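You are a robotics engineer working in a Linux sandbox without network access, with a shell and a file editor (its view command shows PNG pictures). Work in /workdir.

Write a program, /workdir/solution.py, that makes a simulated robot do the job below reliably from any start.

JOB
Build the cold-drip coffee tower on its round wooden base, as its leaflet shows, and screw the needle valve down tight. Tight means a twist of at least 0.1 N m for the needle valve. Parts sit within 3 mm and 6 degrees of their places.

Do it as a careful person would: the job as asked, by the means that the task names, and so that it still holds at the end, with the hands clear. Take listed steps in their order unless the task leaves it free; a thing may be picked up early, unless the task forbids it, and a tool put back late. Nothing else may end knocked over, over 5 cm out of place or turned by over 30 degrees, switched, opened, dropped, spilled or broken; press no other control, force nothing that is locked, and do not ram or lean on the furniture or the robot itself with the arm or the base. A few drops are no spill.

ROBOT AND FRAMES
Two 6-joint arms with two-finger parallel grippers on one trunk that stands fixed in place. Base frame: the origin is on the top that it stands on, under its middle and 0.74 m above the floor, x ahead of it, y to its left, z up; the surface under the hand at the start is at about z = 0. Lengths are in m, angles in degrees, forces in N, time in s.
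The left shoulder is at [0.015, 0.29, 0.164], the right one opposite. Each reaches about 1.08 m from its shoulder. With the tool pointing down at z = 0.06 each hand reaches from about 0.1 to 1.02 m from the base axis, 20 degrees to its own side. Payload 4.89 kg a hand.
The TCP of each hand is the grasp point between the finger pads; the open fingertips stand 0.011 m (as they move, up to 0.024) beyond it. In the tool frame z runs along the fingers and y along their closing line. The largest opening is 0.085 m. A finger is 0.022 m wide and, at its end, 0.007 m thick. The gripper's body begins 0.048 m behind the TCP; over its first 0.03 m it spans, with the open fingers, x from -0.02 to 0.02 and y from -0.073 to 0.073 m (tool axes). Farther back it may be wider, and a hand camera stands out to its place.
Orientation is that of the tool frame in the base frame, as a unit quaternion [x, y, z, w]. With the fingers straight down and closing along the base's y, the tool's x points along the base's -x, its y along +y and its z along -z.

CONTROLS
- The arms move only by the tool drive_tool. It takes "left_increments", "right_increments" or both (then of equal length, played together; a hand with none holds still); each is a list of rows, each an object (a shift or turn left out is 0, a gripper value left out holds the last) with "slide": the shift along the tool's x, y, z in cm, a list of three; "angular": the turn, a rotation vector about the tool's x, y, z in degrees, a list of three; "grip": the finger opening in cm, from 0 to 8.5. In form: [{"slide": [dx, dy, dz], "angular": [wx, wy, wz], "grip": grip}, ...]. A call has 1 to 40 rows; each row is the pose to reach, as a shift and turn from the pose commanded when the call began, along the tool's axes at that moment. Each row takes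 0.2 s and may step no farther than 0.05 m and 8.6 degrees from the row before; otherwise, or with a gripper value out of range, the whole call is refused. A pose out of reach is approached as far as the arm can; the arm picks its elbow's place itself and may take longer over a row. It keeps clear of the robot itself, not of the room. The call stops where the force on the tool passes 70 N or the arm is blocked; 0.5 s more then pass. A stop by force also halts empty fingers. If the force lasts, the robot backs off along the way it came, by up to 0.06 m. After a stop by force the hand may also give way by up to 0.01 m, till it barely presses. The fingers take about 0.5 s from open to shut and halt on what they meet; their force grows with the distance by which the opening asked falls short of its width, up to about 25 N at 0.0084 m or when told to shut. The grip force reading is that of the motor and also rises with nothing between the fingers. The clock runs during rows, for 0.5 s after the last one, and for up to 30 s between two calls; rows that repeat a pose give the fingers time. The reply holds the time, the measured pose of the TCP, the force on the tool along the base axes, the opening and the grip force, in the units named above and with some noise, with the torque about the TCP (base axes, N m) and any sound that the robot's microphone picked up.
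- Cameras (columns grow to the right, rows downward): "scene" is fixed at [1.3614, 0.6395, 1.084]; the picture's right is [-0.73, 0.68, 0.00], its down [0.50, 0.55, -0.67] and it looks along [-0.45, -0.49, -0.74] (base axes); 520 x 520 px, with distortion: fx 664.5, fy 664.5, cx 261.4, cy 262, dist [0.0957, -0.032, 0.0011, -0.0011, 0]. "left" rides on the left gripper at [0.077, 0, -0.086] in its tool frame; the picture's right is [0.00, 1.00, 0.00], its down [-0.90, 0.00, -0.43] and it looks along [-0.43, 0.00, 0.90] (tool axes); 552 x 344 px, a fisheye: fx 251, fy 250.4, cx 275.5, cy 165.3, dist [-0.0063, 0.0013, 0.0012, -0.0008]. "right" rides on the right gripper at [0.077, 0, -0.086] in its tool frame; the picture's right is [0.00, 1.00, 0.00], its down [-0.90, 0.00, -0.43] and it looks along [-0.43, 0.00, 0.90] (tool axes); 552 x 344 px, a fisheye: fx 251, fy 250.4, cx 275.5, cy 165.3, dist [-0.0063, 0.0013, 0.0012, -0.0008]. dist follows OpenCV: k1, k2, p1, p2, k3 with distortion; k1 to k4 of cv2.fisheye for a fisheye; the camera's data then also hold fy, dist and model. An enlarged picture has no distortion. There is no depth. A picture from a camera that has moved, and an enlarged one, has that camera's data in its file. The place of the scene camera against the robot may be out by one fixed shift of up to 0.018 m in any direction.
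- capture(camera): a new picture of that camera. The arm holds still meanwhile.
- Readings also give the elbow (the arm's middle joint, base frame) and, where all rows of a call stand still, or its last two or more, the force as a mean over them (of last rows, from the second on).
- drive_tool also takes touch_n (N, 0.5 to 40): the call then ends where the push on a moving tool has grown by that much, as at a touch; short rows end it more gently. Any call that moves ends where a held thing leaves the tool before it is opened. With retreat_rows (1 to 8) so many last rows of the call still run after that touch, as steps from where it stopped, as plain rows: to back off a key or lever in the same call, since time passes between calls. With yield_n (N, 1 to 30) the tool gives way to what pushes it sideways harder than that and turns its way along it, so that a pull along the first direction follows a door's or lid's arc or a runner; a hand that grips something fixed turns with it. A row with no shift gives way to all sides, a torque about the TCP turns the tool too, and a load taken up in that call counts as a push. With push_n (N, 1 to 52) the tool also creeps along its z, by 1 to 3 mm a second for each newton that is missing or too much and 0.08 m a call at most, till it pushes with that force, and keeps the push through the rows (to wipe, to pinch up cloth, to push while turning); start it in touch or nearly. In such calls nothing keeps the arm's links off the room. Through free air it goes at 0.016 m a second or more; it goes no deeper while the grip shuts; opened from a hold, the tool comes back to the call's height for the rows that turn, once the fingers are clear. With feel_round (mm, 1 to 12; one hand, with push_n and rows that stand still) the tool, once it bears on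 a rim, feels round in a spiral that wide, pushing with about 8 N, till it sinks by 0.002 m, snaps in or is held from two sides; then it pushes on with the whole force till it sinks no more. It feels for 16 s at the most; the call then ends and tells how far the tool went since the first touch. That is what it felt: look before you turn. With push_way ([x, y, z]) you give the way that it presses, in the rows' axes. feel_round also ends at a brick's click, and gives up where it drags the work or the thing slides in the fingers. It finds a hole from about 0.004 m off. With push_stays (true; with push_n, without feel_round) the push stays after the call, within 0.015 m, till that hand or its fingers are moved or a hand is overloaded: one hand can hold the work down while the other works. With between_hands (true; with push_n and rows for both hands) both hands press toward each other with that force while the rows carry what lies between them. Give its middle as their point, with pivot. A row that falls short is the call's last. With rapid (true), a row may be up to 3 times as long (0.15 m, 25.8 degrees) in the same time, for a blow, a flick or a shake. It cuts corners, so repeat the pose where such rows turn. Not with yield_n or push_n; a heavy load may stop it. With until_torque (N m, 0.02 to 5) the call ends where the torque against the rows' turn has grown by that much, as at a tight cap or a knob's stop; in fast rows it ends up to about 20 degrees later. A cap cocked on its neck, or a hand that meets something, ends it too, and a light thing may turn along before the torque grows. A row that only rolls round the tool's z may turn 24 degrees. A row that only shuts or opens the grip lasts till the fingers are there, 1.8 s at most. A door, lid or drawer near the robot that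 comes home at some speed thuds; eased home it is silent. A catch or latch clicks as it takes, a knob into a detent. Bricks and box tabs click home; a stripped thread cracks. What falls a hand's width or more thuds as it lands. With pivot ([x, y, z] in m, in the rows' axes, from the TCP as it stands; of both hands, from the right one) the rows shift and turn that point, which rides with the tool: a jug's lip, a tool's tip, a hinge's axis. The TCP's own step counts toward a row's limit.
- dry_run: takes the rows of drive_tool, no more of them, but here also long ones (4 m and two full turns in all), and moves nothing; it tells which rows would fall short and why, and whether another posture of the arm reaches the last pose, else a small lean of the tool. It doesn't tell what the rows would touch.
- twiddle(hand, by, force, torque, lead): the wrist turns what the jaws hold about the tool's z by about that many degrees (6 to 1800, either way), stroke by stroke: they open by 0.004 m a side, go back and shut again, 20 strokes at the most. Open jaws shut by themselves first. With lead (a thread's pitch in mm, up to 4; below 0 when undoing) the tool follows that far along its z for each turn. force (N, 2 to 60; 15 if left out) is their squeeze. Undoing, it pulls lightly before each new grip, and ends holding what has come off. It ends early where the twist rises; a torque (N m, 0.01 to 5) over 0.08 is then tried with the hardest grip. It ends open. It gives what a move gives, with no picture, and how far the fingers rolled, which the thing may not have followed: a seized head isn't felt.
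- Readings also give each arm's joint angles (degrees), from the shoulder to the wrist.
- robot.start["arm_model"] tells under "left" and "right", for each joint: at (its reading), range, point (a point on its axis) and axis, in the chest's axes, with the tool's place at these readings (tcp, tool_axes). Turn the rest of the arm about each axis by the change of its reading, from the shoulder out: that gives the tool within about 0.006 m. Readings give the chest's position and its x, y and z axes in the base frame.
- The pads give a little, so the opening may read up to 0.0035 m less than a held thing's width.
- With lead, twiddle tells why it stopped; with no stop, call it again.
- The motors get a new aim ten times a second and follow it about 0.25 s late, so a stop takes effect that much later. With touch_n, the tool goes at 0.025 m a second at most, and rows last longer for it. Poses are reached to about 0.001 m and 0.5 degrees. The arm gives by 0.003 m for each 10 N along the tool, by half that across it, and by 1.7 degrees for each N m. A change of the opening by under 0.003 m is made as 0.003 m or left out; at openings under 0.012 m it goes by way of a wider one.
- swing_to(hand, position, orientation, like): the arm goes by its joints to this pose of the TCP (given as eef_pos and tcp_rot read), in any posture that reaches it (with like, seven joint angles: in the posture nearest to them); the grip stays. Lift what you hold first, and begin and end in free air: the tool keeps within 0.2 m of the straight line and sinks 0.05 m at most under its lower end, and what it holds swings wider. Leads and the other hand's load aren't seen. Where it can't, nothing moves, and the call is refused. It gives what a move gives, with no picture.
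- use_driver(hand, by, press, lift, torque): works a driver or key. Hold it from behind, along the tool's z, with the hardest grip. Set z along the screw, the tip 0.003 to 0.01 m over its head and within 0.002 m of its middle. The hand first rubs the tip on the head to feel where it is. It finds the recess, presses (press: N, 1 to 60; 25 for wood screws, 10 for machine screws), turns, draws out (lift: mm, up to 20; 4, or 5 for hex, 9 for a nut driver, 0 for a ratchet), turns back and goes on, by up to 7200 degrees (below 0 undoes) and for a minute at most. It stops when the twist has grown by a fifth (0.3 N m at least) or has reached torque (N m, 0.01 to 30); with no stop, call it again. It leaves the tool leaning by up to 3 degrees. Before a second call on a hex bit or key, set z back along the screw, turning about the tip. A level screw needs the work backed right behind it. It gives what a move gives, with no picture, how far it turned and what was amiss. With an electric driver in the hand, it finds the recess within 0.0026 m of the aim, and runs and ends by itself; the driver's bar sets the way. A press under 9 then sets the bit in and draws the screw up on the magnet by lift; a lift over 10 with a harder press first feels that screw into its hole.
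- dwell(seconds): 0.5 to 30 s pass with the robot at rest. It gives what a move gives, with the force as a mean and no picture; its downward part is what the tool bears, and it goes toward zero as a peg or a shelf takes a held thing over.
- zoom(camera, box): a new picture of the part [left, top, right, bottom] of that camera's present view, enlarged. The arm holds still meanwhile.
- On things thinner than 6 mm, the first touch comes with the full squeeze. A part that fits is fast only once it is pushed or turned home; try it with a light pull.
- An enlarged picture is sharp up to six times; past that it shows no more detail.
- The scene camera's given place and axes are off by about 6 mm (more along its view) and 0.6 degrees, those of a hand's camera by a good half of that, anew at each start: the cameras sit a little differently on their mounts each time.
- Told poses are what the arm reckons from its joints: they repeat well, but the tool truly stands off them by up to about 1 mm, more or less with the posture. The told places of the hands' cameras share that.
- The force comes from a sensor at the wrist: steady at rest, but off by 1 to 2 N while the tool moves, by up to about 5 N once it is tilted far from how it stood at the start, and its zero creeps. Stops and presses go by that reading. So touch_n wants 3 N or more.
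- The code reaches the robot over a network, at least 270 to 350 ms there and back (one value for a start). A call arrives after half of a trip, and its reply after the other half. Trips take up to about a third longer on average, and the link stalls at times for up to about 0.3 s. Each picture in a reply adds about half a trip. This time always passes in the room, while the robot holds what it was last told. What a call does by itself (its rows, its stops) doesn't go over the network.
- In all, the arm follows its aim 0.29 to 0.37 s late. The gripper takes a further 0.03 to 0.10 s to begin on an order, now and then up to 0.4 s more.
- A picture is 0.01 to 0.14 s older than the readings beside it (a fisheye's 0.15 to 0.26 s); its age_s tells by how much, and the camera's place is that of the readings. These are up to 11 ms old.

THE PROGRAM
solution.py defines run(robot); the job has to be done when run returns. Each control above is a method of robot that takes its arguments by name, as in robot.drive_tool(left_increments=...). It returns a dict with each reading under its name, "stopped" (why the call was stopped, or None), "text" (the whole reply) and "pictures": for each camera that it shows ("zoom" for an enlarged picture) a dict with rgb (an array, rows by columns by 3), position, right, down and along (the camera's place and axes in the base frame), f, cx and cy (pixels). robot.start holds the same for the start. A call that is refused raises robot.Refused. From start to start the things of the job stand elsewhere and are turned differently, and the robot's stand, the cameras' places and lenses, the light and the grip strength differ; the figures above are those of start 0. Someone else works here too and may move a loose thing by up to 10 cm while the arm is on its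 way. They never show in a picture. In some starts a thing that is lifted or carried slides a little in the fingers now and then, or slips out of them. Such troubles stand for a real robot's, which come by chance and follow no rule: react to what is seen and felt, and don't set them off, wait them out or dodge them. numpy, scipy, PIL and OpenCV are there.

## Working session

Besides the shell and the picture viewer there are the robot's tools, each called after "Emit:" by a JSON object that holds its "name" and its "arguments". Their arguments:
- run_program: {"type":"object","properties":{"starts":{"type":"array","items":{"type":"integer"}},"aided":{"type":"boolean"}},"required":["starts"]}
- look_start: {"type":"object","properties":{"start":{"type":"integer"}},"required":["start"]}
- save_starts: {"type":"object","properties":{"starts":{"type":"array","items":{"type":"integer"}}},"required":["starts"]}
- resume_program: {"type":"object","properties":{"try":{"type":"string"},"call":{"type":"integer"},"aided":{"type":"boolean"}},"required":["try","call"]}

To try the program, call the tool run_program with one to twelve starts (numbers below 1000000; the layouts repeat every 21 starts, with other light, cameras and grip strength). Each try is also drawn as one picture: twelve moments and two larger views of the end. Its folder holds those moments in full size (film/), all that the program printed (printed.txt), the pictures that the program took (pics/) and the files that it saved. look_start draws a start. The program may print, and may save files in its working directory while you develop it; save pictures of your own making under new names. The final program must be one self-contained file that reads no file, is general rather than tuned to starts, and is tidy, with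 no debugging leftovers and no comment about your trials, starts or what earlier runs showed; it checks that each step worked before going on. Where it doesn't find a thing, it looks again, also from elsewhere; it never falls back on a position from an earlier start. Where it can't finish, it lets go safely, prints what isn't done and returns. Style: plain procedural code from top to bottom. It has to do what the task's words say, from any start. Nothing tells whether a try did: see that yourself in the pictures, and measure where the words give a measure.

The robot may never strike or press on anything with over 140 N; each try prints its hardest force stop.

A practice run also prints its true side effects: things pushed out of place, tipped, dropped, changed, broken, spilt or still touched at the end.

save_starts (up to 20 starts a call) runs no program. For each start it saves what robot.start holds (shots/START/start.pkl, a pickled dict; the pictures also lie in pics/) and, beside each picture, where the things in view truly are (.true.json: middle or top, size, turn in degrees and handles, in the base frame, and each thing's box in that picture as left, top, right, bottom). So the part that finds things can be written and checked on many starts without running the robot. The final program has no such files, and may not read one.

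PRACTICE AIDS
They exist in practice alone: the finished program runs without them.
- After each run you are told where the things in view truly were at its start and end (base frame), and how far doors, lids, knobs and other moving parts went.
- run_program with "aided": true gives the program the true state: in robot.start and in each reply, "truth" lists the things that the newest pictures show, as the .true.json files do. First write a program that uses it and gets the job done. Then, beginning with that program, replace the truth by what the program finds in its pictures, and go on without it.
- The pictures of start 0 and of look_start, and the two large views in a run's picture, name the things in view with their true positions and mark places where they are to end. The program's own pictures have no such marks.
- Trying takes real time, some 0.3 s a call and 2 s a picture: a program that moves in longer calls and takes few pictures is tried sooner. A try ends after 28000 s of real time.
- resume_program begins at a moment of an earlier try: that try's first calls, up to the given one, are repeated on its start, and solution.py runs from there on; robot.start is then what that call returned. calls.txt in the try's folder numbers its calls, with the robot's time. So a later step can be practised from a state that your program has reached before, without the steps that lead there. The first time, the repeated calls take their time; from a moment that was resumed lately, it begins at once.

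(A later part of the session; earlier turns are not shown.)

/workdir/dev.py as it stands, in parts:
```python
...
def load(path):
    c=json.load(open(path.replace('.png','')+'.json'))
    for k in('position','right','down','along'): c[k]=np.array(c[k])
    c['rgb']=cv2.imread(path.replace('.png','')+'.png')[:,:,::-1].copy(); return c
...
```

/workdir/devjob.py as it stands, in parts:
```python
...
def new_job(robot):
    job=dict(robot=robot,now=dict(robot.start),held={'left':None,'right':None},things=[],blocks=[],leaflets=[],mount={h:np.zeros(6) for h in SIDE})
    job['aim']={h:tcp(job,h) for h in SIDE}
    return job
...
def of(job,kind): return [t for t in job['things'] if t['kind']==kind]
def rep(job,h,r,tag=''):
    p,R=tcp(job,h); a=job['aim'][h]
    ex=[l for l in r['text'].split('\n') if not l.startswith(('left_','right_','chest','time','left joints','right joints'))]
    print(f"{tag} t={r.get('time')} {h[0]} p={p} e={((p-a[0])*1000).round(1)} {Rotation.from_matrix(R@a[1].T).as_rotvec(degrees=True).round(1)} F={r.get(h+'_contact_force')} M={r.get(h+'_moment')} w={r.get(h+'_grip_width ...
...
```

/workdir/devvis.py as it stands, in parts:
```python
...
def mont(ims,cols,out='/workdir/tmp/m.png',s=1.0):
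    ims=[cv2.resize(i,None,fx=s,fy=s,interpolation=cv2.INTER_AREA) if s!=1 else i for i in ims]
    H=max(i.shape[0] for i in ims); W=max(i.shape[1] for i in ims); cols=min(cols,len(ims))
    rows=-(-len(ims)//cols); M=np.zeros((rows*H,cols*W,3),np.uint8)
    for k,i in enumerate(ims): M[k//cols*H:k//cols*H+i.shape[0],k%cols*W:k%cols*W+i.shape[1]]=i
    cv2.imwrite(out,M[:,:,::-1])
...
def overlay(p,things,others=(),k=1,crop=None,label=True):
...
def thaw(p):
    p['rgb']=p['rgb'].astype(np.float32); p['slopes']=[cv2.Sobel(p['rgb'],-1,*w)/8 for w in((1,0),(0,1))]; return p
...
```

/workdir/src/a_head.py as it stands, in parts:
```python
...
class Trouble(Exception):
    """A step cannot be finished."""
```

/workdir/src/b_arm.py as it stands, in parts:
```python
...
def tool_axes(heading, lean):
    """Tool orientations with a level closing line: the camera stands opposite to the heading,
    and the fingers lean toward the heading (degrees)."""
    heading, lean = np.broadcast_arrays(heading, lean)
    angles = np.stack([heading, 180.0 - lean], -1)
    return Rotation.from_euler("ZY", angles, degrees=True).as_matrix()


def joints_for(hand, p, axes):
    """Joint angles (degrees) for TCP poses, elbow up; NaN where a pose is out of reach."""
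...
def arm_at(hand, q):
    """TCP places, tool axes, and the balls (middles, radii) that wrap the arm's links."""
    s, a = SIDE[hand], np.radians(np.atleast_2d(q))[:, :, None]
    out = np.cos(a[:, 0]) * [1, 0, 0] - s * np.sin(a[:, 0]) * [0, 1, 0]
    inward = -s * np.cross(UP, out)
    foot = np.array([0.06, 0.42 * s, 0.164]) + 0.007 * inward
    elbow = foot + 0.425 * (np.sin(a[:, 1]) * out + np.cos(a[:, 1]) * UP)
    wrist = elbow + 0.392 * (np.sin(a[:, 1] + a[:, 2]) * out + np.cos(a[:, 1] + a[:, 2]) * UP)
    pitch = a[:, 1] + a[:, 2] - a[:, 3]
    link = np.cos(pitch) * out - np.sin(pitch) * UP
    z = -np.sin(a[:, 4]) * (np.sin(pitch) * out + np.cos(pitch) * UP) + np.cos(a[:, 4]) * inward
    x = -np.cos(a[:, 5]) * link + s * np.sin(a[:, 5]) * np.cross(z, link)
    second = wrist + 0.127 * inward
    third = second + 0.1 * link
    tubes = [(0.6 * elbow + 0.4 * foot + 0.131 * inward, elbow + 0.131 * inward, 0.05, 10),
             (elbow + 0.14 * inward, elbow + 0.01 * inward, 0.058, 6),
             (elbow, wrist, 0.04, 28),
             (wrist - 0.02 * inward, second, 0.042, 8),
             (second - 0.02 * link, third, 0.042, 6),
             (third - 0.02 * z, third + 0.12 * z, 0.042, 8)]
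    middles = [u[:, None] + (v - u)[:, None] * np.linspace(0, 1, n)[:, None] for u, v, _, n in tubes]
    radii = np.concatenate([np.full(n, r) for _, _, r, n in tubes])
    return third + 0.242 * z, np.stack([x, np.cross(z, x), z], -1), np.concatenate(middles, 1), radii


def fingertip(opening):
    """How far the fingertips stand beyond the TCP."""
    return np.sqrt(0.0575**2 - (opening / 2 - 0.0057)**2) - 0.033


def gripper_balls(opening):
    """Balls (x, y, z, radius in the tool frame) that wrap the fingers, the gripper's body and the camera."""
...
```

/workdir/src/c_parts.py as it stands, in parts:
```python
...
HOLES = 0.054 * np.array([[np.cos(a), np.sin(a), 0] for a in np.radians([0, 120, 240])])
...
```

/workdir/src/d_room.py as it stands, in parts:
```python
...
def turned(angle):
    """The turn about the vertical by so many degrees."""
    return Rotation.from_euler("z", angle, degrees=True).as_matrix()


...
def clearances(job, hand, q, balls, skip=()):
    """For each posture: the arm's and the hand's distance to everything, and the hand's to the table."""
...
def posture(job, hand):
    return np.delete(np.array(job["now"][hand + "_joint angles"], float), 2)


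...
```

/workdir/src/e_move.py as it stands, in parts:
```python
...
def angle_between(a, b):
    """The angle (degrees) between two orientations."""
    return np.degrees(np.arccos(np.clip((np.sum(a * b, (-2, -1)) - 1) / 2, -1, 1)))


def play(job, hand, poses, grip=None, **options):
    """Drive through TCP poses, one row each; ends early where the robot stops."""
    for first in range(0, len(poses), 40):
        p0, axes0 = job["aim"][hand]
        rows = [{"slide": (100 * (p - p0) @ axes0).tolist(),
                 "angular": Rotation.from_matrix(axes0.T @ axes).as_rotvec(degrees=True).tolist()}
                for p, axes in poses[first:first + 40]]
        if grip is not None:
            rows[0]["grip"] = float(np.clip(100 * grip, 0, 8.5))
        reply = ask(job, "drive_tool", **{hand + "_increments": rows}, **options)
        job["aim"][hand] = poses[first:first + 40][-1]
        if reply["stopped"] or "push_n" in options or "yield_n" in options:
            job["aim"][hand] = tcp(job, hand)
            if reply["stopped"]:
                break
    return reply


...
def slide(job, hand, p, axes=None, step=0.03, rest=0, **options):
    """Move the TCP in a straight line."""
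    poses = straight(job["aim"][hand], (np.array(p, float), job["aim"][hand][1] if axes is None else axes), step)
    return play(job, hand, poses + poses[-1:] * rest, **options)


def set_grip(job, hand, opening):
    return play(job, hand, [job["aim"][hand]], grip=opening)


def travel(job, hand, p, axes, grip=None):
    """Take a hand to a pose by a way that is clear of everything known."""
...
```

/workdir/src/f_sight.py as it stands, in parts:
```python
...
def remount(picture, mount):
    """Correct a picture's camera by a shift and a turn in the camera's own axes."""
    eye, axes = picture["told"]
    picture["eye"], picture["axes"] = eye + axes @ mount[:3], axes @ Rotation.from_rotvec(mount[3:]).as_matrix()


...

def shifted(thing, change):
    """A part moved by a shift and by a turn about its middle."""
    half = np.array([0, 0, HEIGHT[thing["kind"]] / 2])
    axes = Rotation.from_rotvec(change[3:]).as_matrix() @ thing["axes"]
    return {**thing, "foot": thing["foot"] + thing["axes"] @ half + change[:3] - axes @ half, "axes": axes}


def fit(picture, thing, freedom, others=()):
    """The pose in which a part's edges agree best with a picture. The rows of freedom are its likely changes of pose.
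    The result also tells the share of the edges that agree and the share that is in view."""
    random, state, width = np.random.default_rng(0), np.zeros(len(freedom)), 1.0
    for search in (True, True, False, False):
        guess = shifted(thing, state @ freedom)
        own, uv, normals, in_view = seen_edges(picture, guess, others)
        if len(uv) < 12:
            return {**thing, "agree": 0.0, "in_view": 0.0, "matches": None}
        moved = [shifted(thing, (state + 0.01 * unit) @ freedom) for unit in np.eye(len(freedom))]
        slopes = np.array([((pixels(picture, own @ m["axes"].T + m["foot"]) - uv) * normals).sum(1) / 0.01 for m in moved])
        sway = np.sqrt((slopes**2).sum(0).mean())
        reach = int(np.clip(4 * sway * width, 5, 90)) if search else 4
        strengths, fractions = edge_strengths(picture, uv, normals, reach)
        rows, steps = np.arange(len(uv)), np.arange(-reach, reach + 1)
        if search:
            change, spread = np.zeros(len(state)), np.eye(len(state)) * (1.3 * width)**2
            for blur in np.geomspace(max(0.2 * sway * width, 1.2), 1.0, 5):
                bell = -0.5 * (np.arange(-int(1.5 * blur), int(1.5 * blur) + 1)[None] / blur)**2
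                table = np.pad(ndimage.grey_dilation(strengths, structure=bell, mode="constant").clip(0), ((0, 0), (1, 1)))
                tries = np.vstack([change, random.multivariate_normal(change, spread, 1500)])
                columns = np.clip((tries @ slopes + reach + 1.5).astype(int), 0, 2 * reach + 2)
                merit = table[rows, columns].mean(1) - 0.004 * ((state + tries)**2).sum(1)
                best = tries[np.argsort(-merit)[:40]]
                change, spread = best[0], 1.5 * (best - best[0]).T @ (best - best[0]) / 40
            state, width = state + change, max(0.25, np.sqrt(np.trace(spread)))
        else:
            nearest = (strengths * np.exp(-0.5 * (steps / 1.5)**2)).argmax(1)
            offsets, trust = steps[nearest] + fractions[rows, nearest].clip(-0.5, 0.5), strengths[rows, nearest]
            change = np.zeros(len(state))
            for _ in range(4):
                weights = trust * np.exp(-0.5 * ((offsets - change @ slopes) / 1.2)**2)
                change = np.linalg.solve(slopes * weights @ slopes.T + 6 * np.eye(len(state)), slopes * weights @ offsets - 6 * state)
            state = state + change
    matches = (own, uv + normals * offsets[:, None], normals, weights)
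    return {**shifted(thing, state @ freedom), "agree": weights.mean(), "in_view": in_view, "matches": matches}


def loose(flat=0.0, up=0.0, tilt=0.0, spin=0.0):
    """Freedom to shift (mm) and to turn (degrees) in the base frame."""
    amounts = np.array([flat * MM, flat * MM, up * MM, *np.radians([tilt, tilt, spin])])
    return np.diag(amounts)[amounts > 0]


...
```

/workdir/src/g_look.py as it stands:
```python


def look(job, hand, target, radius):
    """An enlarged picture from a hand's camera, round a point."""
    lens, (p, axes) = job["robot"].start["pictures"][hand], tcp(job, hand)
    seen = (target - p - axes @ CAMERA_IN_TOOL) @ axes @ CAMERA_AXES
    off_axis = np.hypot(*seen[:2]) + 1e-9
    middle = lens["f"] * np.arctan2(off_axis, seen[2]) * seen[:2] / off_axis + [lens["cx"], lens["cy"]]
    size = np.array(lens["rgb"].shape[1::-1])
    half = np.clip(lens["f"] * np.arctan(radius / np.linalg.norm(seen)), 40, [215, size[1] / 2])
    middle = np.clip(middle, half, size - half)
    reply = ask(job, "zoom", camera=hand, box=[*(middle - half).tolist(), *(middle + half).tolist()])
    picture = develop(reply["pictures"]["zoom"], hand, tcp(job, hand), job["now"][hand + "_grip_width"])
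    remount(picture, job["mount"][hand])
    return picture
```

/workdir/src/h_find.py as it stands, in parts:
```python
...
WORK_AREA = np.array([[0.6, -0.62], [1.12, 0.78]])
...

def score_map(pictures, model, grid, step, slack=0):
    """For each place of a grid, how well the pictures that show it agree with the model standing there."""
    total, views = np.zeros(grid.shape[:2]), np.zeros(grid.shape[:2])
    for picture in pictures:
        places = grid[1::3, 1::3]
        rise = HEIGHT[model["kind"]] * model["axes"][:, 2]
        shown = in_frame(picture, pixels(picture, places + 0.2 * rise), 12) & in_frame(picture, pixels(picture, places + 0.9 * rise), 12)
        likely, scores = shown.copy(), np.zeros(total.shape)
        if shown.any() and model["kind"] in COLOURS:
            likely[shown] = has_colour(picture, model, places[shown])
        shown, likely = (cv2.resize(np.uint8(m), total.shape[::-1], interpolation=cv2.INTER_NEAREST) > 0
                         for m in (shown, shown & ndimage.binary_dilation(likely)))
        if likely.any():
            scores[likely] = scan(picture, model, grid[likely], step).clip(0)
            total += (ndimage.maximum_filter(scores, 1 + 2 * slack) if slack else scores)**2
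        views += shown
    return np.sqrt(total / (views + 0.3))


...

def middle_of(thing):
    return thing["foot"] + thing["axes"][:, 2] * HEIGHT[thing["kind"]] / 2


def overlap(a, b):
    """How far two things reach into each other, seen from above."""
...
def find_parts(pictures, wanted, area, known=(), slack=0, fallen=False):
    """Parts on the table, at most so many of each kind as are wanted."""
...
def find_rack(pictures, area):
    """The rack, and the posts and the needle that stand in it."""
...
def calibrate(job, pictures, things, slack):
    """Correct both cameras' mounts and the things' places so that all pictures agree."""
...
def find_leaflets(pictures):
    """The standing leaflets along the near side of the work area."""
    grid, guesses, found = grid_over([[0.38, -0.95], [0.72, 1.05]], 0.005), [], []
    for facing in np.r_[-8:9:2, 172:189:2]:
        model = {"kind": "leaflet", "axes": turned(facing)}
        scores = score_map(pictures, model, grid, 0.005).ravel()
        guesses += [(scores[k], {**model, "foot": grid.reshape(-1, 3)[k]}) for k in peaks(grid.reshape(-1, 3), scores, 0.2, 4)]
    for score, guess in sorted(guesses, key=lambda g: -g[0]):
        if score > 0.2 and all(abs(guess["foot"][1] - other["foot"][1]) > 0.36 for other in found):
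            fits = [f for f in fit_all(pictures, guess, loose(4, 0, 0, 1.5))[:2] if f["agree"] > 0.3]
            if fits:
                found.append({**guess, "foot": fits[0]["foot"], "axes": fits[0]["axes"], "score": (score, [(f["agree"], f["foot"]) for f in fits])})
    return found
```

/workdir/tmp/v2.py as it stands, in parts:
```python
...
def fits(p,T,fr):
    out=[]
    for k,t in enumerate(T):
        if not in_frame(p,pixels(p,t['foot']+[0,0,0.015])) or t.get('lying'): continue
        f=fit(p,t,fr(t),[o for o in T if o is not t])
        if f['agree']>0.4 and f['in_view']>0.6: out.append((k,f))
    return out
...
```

```bash
cd /workdir
cat >> src/c_parts.py <<'E'
# Where a part is pinched: its width there, the lowest height on its axis that the pads cover, the lowest height
# that a pad's corner may reach, and how much higher it can still be held (all in mm).
GRIPS = {"carafe": (46, 56.5, 0, 6), "funnel": (54, 6.5, 2, 3.5), "post": (15, 80, 0, 10), "ring": (47.5, 3, 2.5, 4), "chamber": (55, 45, 0, 10),
         "filter": (12.6, 42, 0, 3), "sieve": (12, 10, 10, 2.5), "finial": (18, 12, 11.7, 2.5), "vessel": (59, 55, 0, 11),
         "lid": (58.6, 7.2, 2, 2), "needle": (22.2, 78.5, 78.5, 2), "base": (33, 3, 2.5, 4)}
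# The order of the leaflet: what comes next, the height of its foot over the base's foot, and how deep it goes in (mm).
STEPS = [("carafe", 17, 3), ("funnel", 82, 7), *[("post", 10.5, 9.5)] * 3, ("ring", 115, 9.5), ("chamber", 107, 28), ("filter", 109.5, 63.5),
         ("sieve", 168, 5), *[("post", 125.5, 9.5)] * 3, ("ring", 230, 9.5), *[("finial", 240, 10)] * 3, ("vessel", 225.6, 24.4),
         ("lid", 296.6, 6), ("needle", 241, 73)]
E
cat > src/i_plan.py <<'E'

# ---------------------------------------------------------------- choosing grasps

LEANS = np.arange(-60, 61, 5.0)


def grasp_for(kind, lean, shallow):
    """A tool pose in the part's own frame that pinches it with the fingers leaning so far from its axis."""
    width, covered, lowest, spare = np.array(GRIPS[kind]) * MM
    axes, aside = tool_axes(0.0, lean), np.clip(lean / 45, -1, 1) * 0.007 * (kind != "ring")
    height = max(covered, lowest + (0.011 - abs(aside)) * np.sin(np.radians(abs(lean)))) + shallow * spare
    place = np.array([0, 0.0442 * (kind == "ring"), height]) - axes @ [aside, 0, fingertip(width)]
    return place, axes


def spins(thing):
    """The turns about a part's axis from which it can be held."""
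    if thing["axes"][2, 2] < 0.7:
        level = np.degrees(np.arctan2(thing["axes"][2, 1], thing["axes"][2, 0]))
        return np.array([level, level + 180])
    return np.arange(0, 360, 10.0)


def poses_round(thing, grasp, turns):
    """The tool poses of a grasp that is turned about the part's axis."""
    axes = thing["axes"] @ Rotation.from_euler("z", np.array(turns)[:, None], degrees=True).as_matrix()
    return thing["foot"] + axes @ grasp[0], axes @ grasp[1]


def ease(job, hand, places, axes, opening, rises, skip=()):
    """How comfortably a hand stands in these poses and at some heights over them: below 0 it cannot."""
    merit, balls = np.ones(len(places)), gripper_balls(opening)
    for rise in rises:
        alive = np.flatnonzero(merit > 0)
        q = joints_for(hand, places[alive] + rise * UP, axes[alive])
        reached = ~np.isnan(q).any(1)
        merit[alive[~reached]], alive, q = -9, alive[reached], q[reached]
        if len(q):
            arm, near, table = clearances(job, hand, q, balls, skip)
            joints = np.min([q[:, 2] - 12, (q[:, 4] - 13) / 2, (167 - q[:, 4]) / 2, (174 - abs(q[:, 5])) / 0.8], 0)
            merit[alive] = np.min([merit[alive], (arm - 0.007) / 0.025, (near - 0.0007) / 0.005, (table - 0.0007) / 0.001, joints / 16], 0)
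    return merit


def view_merit(axes):
    """How well the hand's camera sees from above what is between the fingers."""
    steep = np.degrees(np.arccos(np.clip(axes[:, 2] @ CAMERA_IN_TOOL / np.linalg.norm(CAMERA_IN_TOOL), -1, 1)))
    return -0.012 * np.maximum(steep - 45, 0)


def best_of(job, hand, thing, grasp, turns, opening, rises, skip):
    """The merit of the best turn of a grasp about a part's axis, and that turn."""
    places, axes = poses_round(thing, grasp, turns)
    merit = ease(job, hand, places, axes, opening, rises, skip)
    here = np.linalg.norm(joints_for(hand, places, axes)[:, 5:] - posture(job, hand)[5], axis=1)
    merit = np.where(merit > 0, np.maximum(merit + view_merit(axes) - 0.0002 * np.nan_to_num(here), 0.001), merit)
    return merit.max(), turns[merit.argmax()]


def plan_grasp(job, thing, seat=None, depth=0.0, hands=SIDE):
    """The best way to take a part and, if a seat is given, to set it there; None if there is none."""
    kind, best = thing["kind"], None
    width = GRIPS[kind][0] * MM
    lift = 0.035 + 0.02 * (thing["foot"][2] > 0.003)
    for shallow in (0, 1):
        for lean in sorted(LEANS, key=lambda a: abs(a + 4)):
            cost = 0.3 * shallow + 0.004 * abs(lean + 4)
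            grasp = grasp_for(kind, lean, shallow)
            for hand in hands:
                for gap in (0.014, 0.007):
                    limit = 1 - cost - 0.15 * (gap < 0.01)
                    if best and best["merit"] > limit - 0.03:
                        continue
                    taking, turn = best_of(job, hand, thing, grasp, spins(thing), width + gap, (0, lift, lift / 2), [thing])
                    if taking <= 0 or best and best["merit"] > taking * limit:
                        continue
                    setting = plan_setting(job, hand, seat, poses_round({**thing, "foot": np.zeros(3), "axes": np.eye(3)}, grasp, [turn]), depth, thing)["merit"] if seat else 1
                    if setting > 0 and (not best or min(taking, setting) * limit > best["merit"]):
                        best = {"merit": min(taking, setting) * limit, "hand": hand, "grasp": grasp, "turn": turn, "opening": width + gap, "lift": lift,
                                "lean": lean, "shallow": shallow, "taking": taking, "setting": setting}
    return best


def plan_setting(job, hand, seat, grasp, depth, thing):
    """How to turn a held part about its axis for its seat, and from how far above its seat to let it slide home."""
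    grasp, width = (np.reshape(grasp[0], 3), np.reshape(grasp[1], (3, 3))), GRIPS[seat["kind"]][0] * MM
    turns = np.arange(0, 360, 120.0 if "holes" in seat else 10.0)
    best = {"merit": -9}
    for short in (0, 0.007, 0.014, 0.021) if seat["kind"] == "filter" else (0,):
        rises = (short, depth + 0.014, (short + depth) / 2 + 0.007)
        merit, turn = best_of(job, hand, seat, grasp, turns, width + 0.006, rises, [thing])
        if merit * (1 - 15 * short) > best["merit"]:
            best = {"merit": merit * (1 - 15 * short), "turn": turn, "short": short}
    return best


def seats_of(base):
    """Where each part of the tower belongs, in the order of the leaflet."""
    seats = []
    holes = sorted(HOLES @ base["axes"].T, key=lambda hole: -hole[0])
    for number, (kind, height, depth) in enumerate(STEPS):
        nth = STEPS[:number].count((kind, height, depth))
        seat = {"kind": kind, "foot": base["foot"] + [0, 0, height * MM], "axes": base["axes"], "depth": depth * MM}
        if kind in ("post", "finial"):
            seat["foot"] = seat["foot"] + holes[nth]
        if kind == "ring":
            seat["holes"] = True
        seats.append(seat)
    return seats
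E
cat > tmp/p1.py <<'E'
from devvis import *
import sys
PARK=joints_for('left',np.array([0.42,0.62,0.46]),tool_axes(0,0))[0]; PARK=np.insert(PARK,2,0)
def world(n):
    M,th,rack,L=pickle.load(open(f'tmp/found{n}.pkl','rb'))
    return dict(now={'left_joint angles':PARK,'right_joint angles':PARK},held={'left':None,'right':None},things=th,leaflets=L,blocks=[rack])
if __name__=='__main__':
  for n in map(int,sys.argv[1:]):
    job=world(n); base=of(job,'base')[0]; t0=time.time(); out=[]; left=list(job['things'])
    for seat in seats_of(base):
        c=[t for t in left if t['kind']==seat['kind']]; P=[(plan_grasp(job,t,seat,seat['depth']),t) for t in c[:3]]
        pl,t=max(P,key=lambda x:x[0]['merit'] if x[0] else -1)
        if pl: out.append(f"{seat['kind'][:4]}:{pl['hand'][0]}{pl['lean']:.0f}{'s'*pl['shallow']}/{pl['taking']:.1f}/{pl['setting']:.1f}")
        else:
            a=plan_grasp(job,t); near=dict(t,foot=np.array([0.76+job['leaflets'][0]['foot'][0]*0,base['foot'][1]-0.0,0.3*0]))
            out.append(f"{seat['kind'].upper()}@{t['foot'][0]:.2f},{t['foot'][1]:.2f}"+('(grab ok)' if a else ''))
        left=[x for x in left if x is not t]; t.update(foot=seat['foot'],axes=seat['axes'])
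    print(n,base['foot'][:2].round(2),round(time.time()-t0),' '.join(out),flush=True)
E
(./py tmp/p1.py 0 1 5 9 > tmp/o1.txt 2>&1 &  ./py tmp/p1.py 11 14 19 3 > tmp/o2.txt 2>&1; wait); cat tmp/o1.txt tmp/o2.txt
```

```text
0 [ 0.8  -0.03] 14 cara:l-5/1.0/1.0 funn:l-40s/0.1/1.0 post:r-5/1.0/1.0 post:r-5/1.0/1.0 post:r-5/1.0/1.0 ring:l-5/1.0/1.0 cham:l-10/1.0/1.0 filt:r-20/0.8/0.7 siev:r-10/0.5/1.0 post:r-10/1.0/1.0 post:l-5/1.0/1.0 post:r-5/1.0/1.0 ring:l-15/1.0/1.0 fini:r-15s/1.0/0.7 fini:l-5s/1.0/0.7 fini:r0s/0.9/0.9 vess:r-10/1.0/1.0 lid:r-10/1.0/0.7 need:r-25/1.0/1.0
1 [0.86 0.21] 10 cara:l-5/1.0/1.0 funn:l-5/1.0/1.0 post:l-5/1.0/1.0 post:l-5/1.0/1.0 post:l-5/1.0/1.0 ring:l-5/1.0/1.0 cham:l-5/1.0/1.0 filt:l0/1.0/0.7 SIEVE@0.99,-0.01 post:l-10/1.0/1.0 post:l-5/1.0/1.0 post:l-5/1.0/1.0 ring:l-5/1.0/1.0 fini:r-45s/0.6/0.5 FINIAL@0.93,0.07 FINIAL@0.82,-0.03 VESSEL@1.05,0.18 LID@0.89,-0.04(grab ok) need:l-20/1.0/1.0
5 [ 0.83 -0.01] 10 cara:l-5/1.0/1.0 funn:l-5/1.0/1.0 post:r-10/1.0/1.0 post:r-5/1.0/1.0 post:r-5/1.0/1.0 ring:l-5/1.0/1.0 cham:l-10/1.0/1.0 filt:r-20/0.6/0.7 siev:l-45/0.4/1.0 post:l-15/1.0/1.0 post:r-10/1.0/1.0 post:r-5/1.0/1.0 ring:l-10/1.0/1.0 fini:r-20s/1.0/0.7 fini:r-15s/1.0/0.7 fini:r-10s/0.7/0.7 vess:l-20/0.8/1.0 lid:r-15/0.6/0.6 need:r-30/1.0/1.0
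9 [0.76 0.19] 10 cara:l-5/1.0/1.0 funn:l-5/1.0/1.0 post:l-5/1.0/1.0 post:l-5/1.0/1.0 post:l-5/1.0/1.0 ring:l-5/1.0/1.0 cham:l-5/1.0/1.0 filt:l0/1.0/0.8 siev:r-25s/0.1/1.0 post:l-5/1.0/1.0 post:l-5/1.0/1.0 post:l-5/1.0/1.0 ring:l-5/1.0/1.0 fini:r-30s/1.0/0.7 fini:r-30/0.3/0.2 fini:r-15s/0.9/0.7 vess:r-30/1.0/1.0 lid:l-45/0.4/0.5 need:l-30/1.0/1.0
11 [0.96 0.01] 28 cara:l-35/1.0/1.0 funn:l-30/1.0/1.0 post:l-40s/0.6/0.8 post:r-30/1.0/0.6 post:l-15/1.0/1.0 ring:l-35/0.7/1.0 cham:l-35/1.0/1.0 filt:r-35/0.4/0.6 siev:r-40/1.0/1.0 post:l-45/1.0/1.0 post:r-35/1.0/1.0 post:l-25/1.0/1.0 ring:l-40/1.0/0.6 fini:l-45s/1.0/0.7 fini:l-45s/1.0/0.7 FINIAL@0.98,-0.19 vess:r-50/1.0/1.0 lid:l-45/1.0/0.4 need:r-60/1.0/1.0
14 [0.84 0.04] 14 cara:l-5/1.0/1.0 FUNNEL@0.94,-0.14 post:l-5/1.0/1.0 post:r-5/1.0/1.0 post:l-5/1.0/1.0 ring:l-5/1.0/1.0 cham:l-5/1.0/1.0 FILTER@0.97,-0.04 siev:r-15/0.4/1.0 post:l-15/1.0/1.0 post:r-15/1.0/1.0 post:l-5/1.0/1.0 ring:l-20/1.0/1.0 fini:l-20s/0.9/0.7 fini:r-20s/1.0/0.7 fini:r-20s/0.7/0.7 vess:r-25/1.0/1.0 lid:r-25/0.9/0.5 need:l-30/1.0/1.0
19 [0.87 0.13] 11 cara:l-5/1.0/1.0 FUNNEL@1.00,0.14 post:l-5/1.0/1.0 post:l-10/1.0/1.0 post:l-5/1.0/1.0 ring:l-5/1.0/1.0 cham:l-15/1.0/1.0 FILTER@0.98,0.07 SIEVE@1.02,-0.13 post:l-10/1.0/1.0 post:l-15/1.0/1.0 post:l-15/1.0/1.0 ring:l-5/1.0/1.0 fini:r-45s/0.9/0.7 fini:l-15s/0.1/0.4 FINIAL@0.80,-0.26 vess:r-35/0.3/0.5 lid:r-40/1.0/0.4 need:l-25/1.0/1.0
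3 [ 0.82 -0.01] 11 cara:l-5/1.0/1.0 funn:l-5/1.0/1.0 post:r-10/1.0/1.0 post:r-5/1.0/1.0 post:r-5/1.0/1.0 ring:l-5/1.0/1.0 cham:l-15/1.0/1.0 filt:r-20/0.9/0.7 siev:r-5/1.0/1.0 post:l-10/1.0/1.0 post:r-10/1.0/1.0 post:r-5/1.0/1.0 ring:l-15/1.0/1.0 fini:r-20s/1.0/0.7 fini:r-15s/1.0/0.7 fini:r-35s/0.8/0.8 vess:l-50s/0.0/1.0 lid:r-15s/0.0/0.8 need:r-25/1.0/1.0
```

```bash
cd /workdir && sed -i 's/elbow + 0.131 \* inward, 0.05, 10)/elbow + 0.131 * inward, 0.062, 10)/' src/b_arm.py && python3 - <<'E'
s=open('src/h_find.py').read()
s=s.replace('''found.append({**guess, "foot": fits[0]["foot"], "axes": fits[0]["axes"], "score": (score, [(f["agree"], f["foot"]) for f in fits])})''','''found.append({**guess, "foot": fits[0]["foot"], "axes": fits[0]["axes"]})''')
open('src/h_find.py','w').write(s)
E
cat > src/j_survey.py <<'E'

# ---------------------------------------------------------------- the first look round

def park(job, hand):
    """Take a hand out of the other's way."""
    place = np.array([0.42, 0.62 * SIDE[hand], 0.46])
    if np.linalg.norm(tcp(job, hand)[0] - place) > 0.01:
        travel(job, hand, place, tool_axes(0, 0))


def survey(job):
    """Find the leaflets and all parts, and learn how the hands' cameras sit."""
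    job["blocks"] = [{"foot": np.array([0.8, 0, 0]), "axes": np.eye(3), "block": (0.8, 2.4, 0.27)}]
    for hand in SIDE:
        slide(job, hand, tcp(job, hand)[0] * [1, 1, 0] + 0.42 * UP)
    low, high = [], []
    for hand, low_places, high_places in (("right", (-0.08, -0.2, -0.35), (-0.5, -0.15)), ("left", (0.1, 0.3, 0.5), (0.6, 0.2))):
        park(job, OTHER[hand])
        for y, (x, heading, lean) in zip(low_places, ((0.76, -115, -12), (0.78, 0, 3), (0.77, 150, -12))):
            travel(job, hand, np.array([x, y, 0.37]), tool_axes(heading * SIDE[hand], lean), grip=0.085)
            low += [look(job, hand, np.array([ahead, y + aside, 0]), 0.16) for ahead in (0.75, 0.96) for aside in (-0.12, 0.12)]
        for y in high_places:
            travel(job, hand, np.array([0.58, y, 0.55]), tool_axes(0, -5))
            high.append(look(job, hand, np.array([0.55, y, 0.15]), 0.4))
    job["blocks"] = []
    marks = find_parts(low, {kind: COUNTS[kind] for kind in ("base", "ring", "funnel", "filter", "lid", "chamber")}, WORK_AREA, slack=2)
    for slack in (5, 1.5):
        calibrate(job, low, marks, slack)
    rack, things = find_rack(low, WORK_AREA)
    if rack is None:
        raise Trouble("the rack is not in sight")
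    job["blocks"] = [rack]
    things += find_parts(low, {kind: count for kind, count in COUNTS.items() if kind != "finial"}, WORK_AREA, things)
    things += find_parts(low, {"finial": COUNTS["finial"]}, WORK_AREA, things, fallen=True)
    calibrate(job, low, things, 1.0)
    for picture in high:
        remount(picture, job["mount"][picture["hand"]])
    job["things"], job["leaflets"] = things, find_leaflets(high)
E
cat > src/k_act.py <<'E'

# ---------------------------------------------------------------- taking and setting down

def note(*words):
    pass


def others_than(job, thing):
    return [t for t in job["things"] + job["blocks"] if t is not thing]


def move_to(thing, pose):
    thing["foot"], thing["axes"] = pose["foot"], pose["axes"]


def inverse(place, axes):
    return -axes.T @ place, axes.T


def carry_along(job, hand):
    """Bring the pose of what a hand holds up to date."""
    (p, axes), held = tcp(job, hand), job["held"][hand]
    held["foot"], held["axes"] = p + axes @ held["in_hand"][0], axes @ held["in_hand"][1]


def inspect(job, hand, thing, freedom, target=None):
    """A close look at a thing, and its fit."""
    kind = thing["kind"]
    picture = look(job, hand, middle_of(thing) if target is None else target, max(RADIUS[kind], 0.4 * HEIGHT[kind]) + 0.022)
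    return {**fit(picture, thing, freedom, others_than(job, thing)), "picture": picture}


def holds(job, hand, kind):
    return abs(job["now"][hand + "_grip_width"] - GRIPS[kind][0] * MM) < 0.004


def take(job, thing, plan):
    """Pinch a part as planned and lift it; tells whether the hand has it."""
    hand, kind = plan["hand"], thing["kind"]
    park(job, OTHER[hand])
    (p,), (axes,) = poses_round(thing, plan["grasp"], [plan["turn"]])
    travel(job, hand, p + plan["lift"] * UP, axes, grip=plan["opening"])
    lying = thing["axes"][2, 2] < 0.7
    seen = inspect(job, hand, thing, loose(2, 0, 1.0 * (kind == "needle"), 3 * (lying or "holes" in thing)))
    note("look", thing, seen)
    if seen["agree"] < LEAST[kind]:
        return False
    move_to(thing, seen)
    (p,), (axes,) = poses_round(thing, plan["grasp"], [plan["turn"]])
    slide(job, hand, p + 0.85 * plan["lift"] * UP, axes)
    if slide(job, hand, p, step=0.005, touch_n=5)["stopped"]:
        slide(job, hand, p + plan["lift"] * UP)
        return False
    set_grip(job, hand, 0)
    p, axes = tcp(job, hand)
    thing["in_hand"] = (axes.T @ (thing["foot"] - p) * [1, 0 + (kind == "ring"), 1], axes.T @ thing["axes"])
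    job["held"][hand] = thing
    slide(job, hand, job["aim"][hand][0] + plan["lift"] * UP, step=0.012)
    return holds(job, hand, kind)


def check_hold(job, hand):
    """See how the part sits in the fingers."""
    thing, axes = job["held"][hand], tcp(job, hand)[1]
    carry_along(job, hand)
    freedom = np.zeros((5, 6))
    freedom[:3, :3], freedom[3:, 3:] = axes.T * np.array([[1.5], [0.5], [1.5]]) * MM, axes.T[:2] * np.radians([[0.5], [2]])
    if "holes" in thing:
        freedom = np.vstack([freedom, loose(spin=1.5)])
    seen = inspect(job, hand, thing, freedom)
    note("hold", thing, seen)
    if seen["agree"] > 0.3:
        p, axes = tcp(job, hand)
        thing["in_hand"] = axes.T @ (seen["foot"] - p), axes.T @ seen["axes"]
        carry_along(job, hand)


def measure_seat(job, hand, seat):
    """Look at what a part is to stand on, and correct its seat by that."""
    shifts = []
    for support in seat["on"]:
        target = support["foot"] + HEIGHT[support["kind"]] * UP * (0.9 if support["kind"] == "post" else 0.7)
        seen = inspect(job, hand, support, loose(2, 0, 0, 1.5 * ("holes" in support)), target)
        note("seat", support, seen)
        if seen["agree"] > 0.3:
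            move_to(support, seen)
    if len(seat["on"]) == 3:
        feet = np.array([post["foot"] for post in seat["on"]])
        spokes = (feet - feet.mean(0)) @ [1, 1j, 0]
        seat["foot"][:2], seat["axes"] = feet.mean(0)[:2], turned(np.angle((spokes**3).sum(), deg=True) / 3)
    else:
        support = seat["on"][0]
        holes = support["foot"] + (HOLES if seat["kind"] in ("post", "finial") else np.zeros((1, 3))) @ support["axes"].T
        seat["foot"][:2] = holes[np.linalg.norm((holes - seat["foot"])[:, :2], axis=1).argmin(), :2]


def over_seat(job, hand, seat):
    """The tool pose, nearest in turn to the present one, that has the held part in its seat."""
    grasp = inverse(*job["held"][hand]["in_hand"])
    places, axes = poses_round(seat, grasp, np.arange(0, 360, 120 if "holes" in seat else 0.25))
    nearest = angle_between(axes, job["aim"][hand][1]).argmin()
    return places[nearest], axes[nearest]


def set_down(job, hand, seat):
    thing, depth = job["held"][hand], seat["depth"]
    way = plan_setting(job, hand, seat, inverse(*thing["in_hand"]), depth, thing)
    (p,), (axes,) = poses_round(seat, inverse(*thing["in_hand"]), [way["turn"]])
    travel(job, hand, p + (depth + 0.014) * UP, axes)
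    check_hold(job, hand)
    measure_seat(job, hand, seat)
    p, axes = over_seat(job, hand, seat)
    slide(job, hand, p + (depth + 0.008) * UP, axes)
    slide(job, hand, p + (depth + 0.003) * UP, rest=1)
    goal = p + (way["short"] or -0.003) * UP
    reply = slide(job, hand, goal, step=0.0015, touch_n=4)
    note("short", (tcp(job, hand)[0] - p) * 1000, way)
    ask(job, "dwell", seconds=0.5)
    set_grip(job, hand, job["now"][hand + "_grip_width"] + 0.007)
    job["held"][hand] = None
    move_to(thing, seat)
    slide(job, hand, job["aim"][hand][0] * [1, 1, 0] + (p[2] + max(depth + 0.014, 0.03)) * UP, step=0.012)
    seen = inspect(job, hand, thing, loose(1.5, 1.5, 2, 1.5 * ("holes" in thing)))
    note("done", thing, seen)


SUPPORTS = {"carafe": ("base", 1), "funnel": ("carafe", 1), "ring": ("post", 3), "chamber": ("ring", 1), "filter": ("chamber", 1), "sieve": ("chamber", 1),
            "finial": ("ring", 1), "vessel": ("ring", 1), "lid": ("vessel", 1), "needle": ("lid", 1)}


def build(job):
    built = job.setdefault("built", [t for t in job["things"] if t["kind"] == "base"])
    for number in range(len(built) - 1, len(STEPS)):
        seat = seats_of(built[0])[number]
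        kind, count = SUPPORTS.get(seat["kind"]) or ("ring" if number > 5 else "base", 1)
        seat["on"] = [t for t in built if t["kind"] == kind][-count:]
        free = [t for t in job["things"] if t["kind"] == seat["kind"] and not any(t is b for b in built)]
        plans = [(plan_grasp(job, t, seat, seat["depth"]), t) for t in free[-3:]]
        plan, thing = max(plans, key=lambda x: x[0]["merit"] if x[0] else -1)
        note("plan", seat["kind"], plan)
        if not take(job, thing, plan):
            raise Trouble("not taken")
        set_down(job, plan["hand"], seat)
        built.append(thing)
E
cat > devrun.py <<'E'
"""dev wrappers: logging, overlays, checkpoints"""
from devvis import *
import devjob, traceback, os
G=devjob.__dict__; LOG=dict(n=0,calls=0,verbose=True)
def tilt_of(ax): return np.degrees(np.array([ax[0,2],ax[1,2]]))
def fmt(v,k=1): return '['+' '.join(f'{x:.{k}f}' for x in np.ravel(v))+']'
def note(tag,*w):
    if len(w)==2 and isinstance(w[1],dict) and 'picture' in w[1]:
        t,s=w; LOG['n']+=1; job=LOG['job']
        d=Rotation.from_matrix(s['axes']@t['axes'].T).as_rotvec(degrees=True)
        print(f"  {LOG['n']:03d} {tag} {t['kind']} agree {s['agree']:.2f} view {s['in_view']:.2f} d={fmt((s['foot']-t['foot'])*1000)} rot={fmt(d)} at {fmt(s['foot']*1000)}")
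        im=overlay(s['picture'],[s],[o for o in others_than(job,t)],label=False); cv2.putText(im,f"{LOG['n']} {tag} {t['kind']} {s['agree']:.2f}",(4,20),0,0.7,(255,0,0),2)
        cv2.imwrite(f"ov{LOG['n']:03d}.jpg",im[:,:,::-1])
        p={k:v for k,v in s['picture'].items() if k not in('slopes','maps')}; p['rgb']=p['rgb'].round().astype(np.uint8)
        slim=lambda x:{k:v for k,v in x.items() if k in('kind','foot','axes','holes','block')}
        pickle.dump(dict(tag=tag,picture=p,prior=slim(t),fit=slim(s),others=[slim(o) for o in others_than(job,t)]),open(f"fit{LOG['n']:03d}.pkl",'wb'))
    else:
        out=[]
        for x in w:
            if isinstance(x,dict): out.append(' '.join(f'{k}={v:.3g}' if isinstance(v,(float,np.floating)) else f'{k}={v}' for k,v in x.items() if not isinstance(v,(tuple,list,dict,np.ndarray))))
            elif isinstance(x,np.ndarray): out.append(fmt(x))
            elif isinstance(x,float): out.append(f'{x:.4g}')
            else: out.append(str(x))
        print(('' if tag=='plan' else '  ')+tag,*out)
        if tag=='plan': save(LOG['job'])
def save(job):
    pickle.dump({k:v for k,v in job.items() if k!='robot'},open(f"job{LOG['calls']:04d}.pkl",'wb')); print('   @call',LOG['calls'],'t',job['now'].get('time'))
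_ask=G['ask']
def ask(job,control,**a):
    r=_ask(job,control,**a); LOG['calls']+=1; LOG['job']=job
    ex=[l for l in r['text'].split('\n') if l and not l.startswith(('left_','right_','chest','time','left joints','right joints'))] if control!='zoom' else []
    h='left' if 'left_increments' in a else 'right' if 'right_increments' in a else a.get('hand') or LOG.get('h'); LOG['h']=h
    opts={k:v for k,v in a.items() if not k.endswith('increments')}
    rows=a.get(f'{h}_increments',[])
    if control!='zoom' and (ex or opts or (len(rows)==1 and 'grip' in rows[0])):
        print(f"      {LOG['calls']} {control[:5]} {h[0]} {' '.join(opts)} z={r[h+'_eef_pos'][2]*1000:.1f} F={fmt(r[h+'_contact_force'])} M={fmt(r[h+'_moment'],2)} w={r[h+'_grip_width']*1000:.1f} g={r[h+'_gripper_force']:.0f}",' | '.join(ex)[:200])
    return r
G['note']=note; G['ask']=ask
def resume(robot,path):
    job=pickle.load(open(path,'rb')); job['robot']=robot; LOG['calls']=int(path[-8:-4]); LOG['job']=job
    robot.start.setdefault('pictures',{})
    for h,c in pickle.load(open('/workdir/shots/0/start.pkl','rb'))['pictures'].items(): robot.start['pictures'].setdefault(h,c)
    return job
E
cat > solution.py <<'E'
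import sys; sys.path.insert(0,'/workdir')
from devrun import *
def run(robot):
    job=new_job(robot); survey(job); print([(t['kind'],fmt(t['foot'][:2]*1000,0)) for t in job['things']]); build(job)
E
```

```text
(no output)
```

Emit:
{"name": "run_program", "arguments": {"starts": [5]}}

```text
start 5: the program crashed; ended at 104 s after 44 calls; force stops 0; side effects: none; picture: runs/011_start5/film.png
truly, at the start (base frame, m): tower base middle [0.827, -0.011, 0.01], turned 88.0 degrees; tower post middle [0.733, -0.193, 0.07], turned 90.0 degrees; tower post middle [0.687, -0.319, 0.07], turned 90.0 degrees; tower post middle [0.687, -0.277, 0.07], turned 90.0 degrees; tower post middle [0.687, -0.235, 0.07], turned 90.0 degrees; tower post middle [0.687, -0.193, 0.07], turned 90.0 degrees; tower post middle [0.687, -0.151, 0.07], turned 90.0 degrees; brass finial middle [0.911, -0.318, 0.013], turned 27.0 degrees; brass finial middle [0.847, -0.307, 0.013], turned 56.0 degrees; brass finial middle [0.95, -0.344, 0.013], turned -51.0 degrees; tower ring middle [0.901, 0.35, 0.01], turned -83.0 degrees; tower ring middle [0.718, 0.3, 0.01], turned 95.0 degrees; small carafe middle [0.724, 0.138, 0.036], turned -77.0 degrees; drip funnel middle [0.851, 0.219, 0.009], turned -139.0 degrees; amber coffee chamber middle [0.837, 0.119, 0.033], turned 87.0 degrees; stemmed filter middle [0.94, -0.119, 0.027], turned -88.0 degrees
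truly, at the end (base frame, m): tower base middle [0.827, -0.011, 0.01], turned 88.0 degrees; tower post middle [0.733, -0.193, 0.07], turned 90.0 degrees; tower post middle [0.687, -0.319, 0.07], turned 90.0 degrees; tower post middle [0.687, -0.277, 0.07], turned 90.0 degrees; tower post middle [0.687, -0.235, 0.07], turned 90.0 degrees; tower post middle [0.687, -0.193, 0.07], turned 90.0 degrees; tower post middle [0.687, -0.151, 0.07], turned 90.0 degrees; brass finial middle [0.911, -0.318, 0.013], turned 27.0 degrees; brass finial middle [0.847, -0.307, 0.013], turned 56.0 degrees; brass finial middle [0.95, -0.344, 0.013], turned -51.0 degrees; tower ring middle [0.901, 0.35, 0.01], turned -83.0 degrees; tower ring middle [0.718, 0.3, 0.01], turned 95.0 degrees; small carafe middle [0.724, 0.138, 0.036], turned -77.0 degrees; drip funnel middle [0.851, 0.219, 0.009], turned -139.0 degrees; amber coffee chamber middle [0.837, 0.119, 0.033], turned 87.0 degrees; stemmed filter middle [0.94, -0.119, 0.027], turned -88.0 degrees
[('post', '[687 -319]'), ('post', '[687 -277]'), ('post', '[687 -235]'), ('post', '[687 -193]'), ('post', '[687 -151]'), ('post', '[733 -193]'), ('needle', '[731 -151]'), ('filter', '[941 -120]'), ('funnel', '[853 217]'), ('carafe', '[726 138]'), ('chamber', '[837 118]'), ('ring', '[720 299]'), ('base', '[827 -12]'), ('ring', '[903 349]'), ('lid', '[907 -226]'), ('vessel', '[699 -25]'), ('sieve', '[953 36]'), ('finial', '[847 -307]'), ('finial', '[911 -318]'), ('finial', '[950 -344]')]
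plan carafe merit=0.981 hand=left turn=0 opening=0.06 lift=0.035 lean=-5 shallow=0 taking=0.999 setting=0.985
   @call 42 t 73.3
  001 look carafe agree 0.35 view 1.00 d=[-0.4 0.8 0.0] rot=[0.0 0.0 0.0] at [725.4 138.3 0.0]
Traceback (most recent call last):
  File "solution.py", line 4, in run
    job=new_job(robot); survey(job); print([(t['kind'],fmt(t['foot'][:2]*1000,0)) for t in job['things']]); build(job)
                                                                                                            ~~~~~^^^^^
  File "/workdir/src/k_act.py", line 142, in build
    raise Trouble("not taken")
devjob.Trouble: not taken
```

```bash
cd /workdir && ls runs/011_start5; cat > tmp/f1.py <<'E'
from devvis import *
import sys
d=pickle.load(open(sys.argv[1],'rb')); p=thaw(d['picture'])
mont([overlay(p,[],label=False),overlay(p,[d['fit']],d['others'],label=False)],2)
E
./py tmp/f1.py runs/011_start5/fit001.pkl
```

```text
calls.txt
film
film.png
fit001.pkl
job0042.pkl
ov001.jpg
pics
printed.txt
solution.py
```

View /workdir/tmp/m.png

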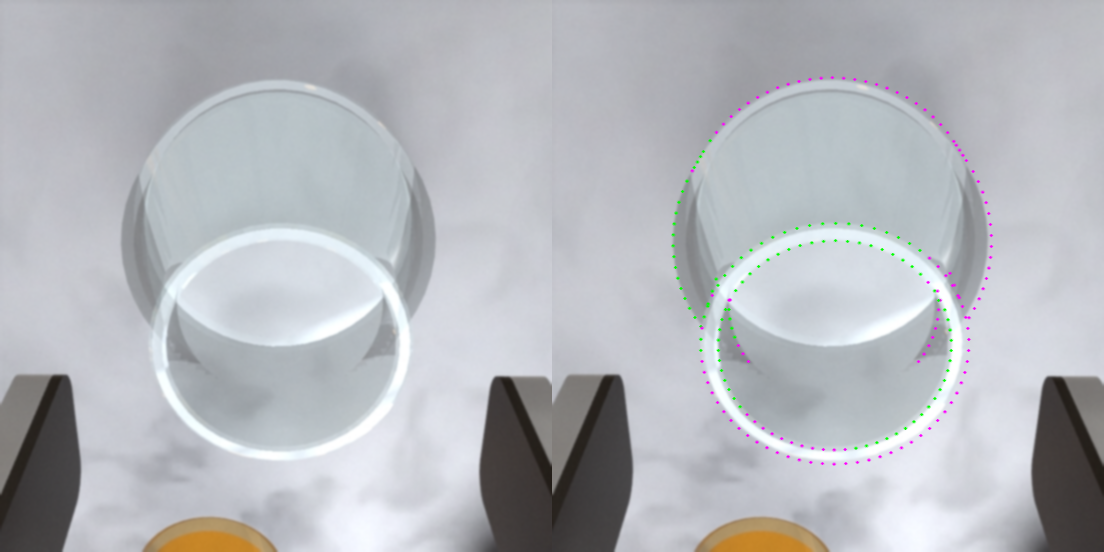

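```bash
cd /workdir && python3 - <<'E'
s=open('src/f_sight.py').read()
s=s.replace('''np.zeros(len(freedom)), 1.0
''','''np.zeros(len(freedom)), 1.0
    near = max(1.2, 0.0004 * picture["f"] / np.linalg.norm(picture["eye"] - middle_of(thing)))
''')
s=s.replace("5, 90)) if search else 4","5, 90)) if search else int(3.5 * near)").replace("max(0.2 * sway * width, 1.2), 1.0, 5)","max(0.2 * sway * width, near), near, 5)")
s=s.replace("(steps / 1.5)**2","(steps / near / 1.25)**2").replace("change @ slopes) / 1.2)**2","change @ slopes) / near)**2")
s=s.replace('''def shifted(thing''','''def middle_of(thing):
    return thing["foot"] + thing["axes"][:, 2] * HEIGHT[thing["kind"]] / 2


def shifted(thing''')
open('src/f_sight.py','w').write(s)
s=open('src/h_find.py').read()
s=s.replace('''def middle_of(thing):
    return thing["foot"] + thing["axes"][:, 2] * HEIGHT[thing["kind"]] / 2


''','')
open('src/h_find.py','w').write(s)
s=open('src/k_act.py').read()
s=s.replace('loose(2, 0, 1.0 * (kind','loose(2, 1, 1.0 * (kind').replace("loose(2, 0, 0, 1.5 *","loose(2, 1, 0, 1.5 *")
s=s.replace('''    if seen["agree"] < LEAST[kind]:
        return False
    move_to(thing, seen)''','''    if seen["agree"] < 0.3:
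        return False
    seen["foot"][2] = thing["foot"][2]
    move_to(thing, seen)''')
s=s.replace('''        if seen["agree"] > 0.3:
            move_to(support, seen)''','''        if seen["agree"] > 0.3:
            seen["foot"][2] = support["foot"][2]
            move_to(support, seen)''')
s=s.replace("[[1.5], [0.5], [1.5]]","[[1.5], [1.0], [1.5]]")
open('src/k_act.py','w').write(s)
E
cat > solution.py <<'E'
import sys; sys.path.insert(0,'/workdir')
from devrun import *
def run(robot):
    job=resume(robot,'/workdir/runs/011_start5/job0042.pkl'); build(job)
E
tail -3 runs/011_start5/calls.txt | cut -c1-200
```

```text
42 73.7 s zoom
43 102.9 s drive_tool
44 103.3 s zoom
```

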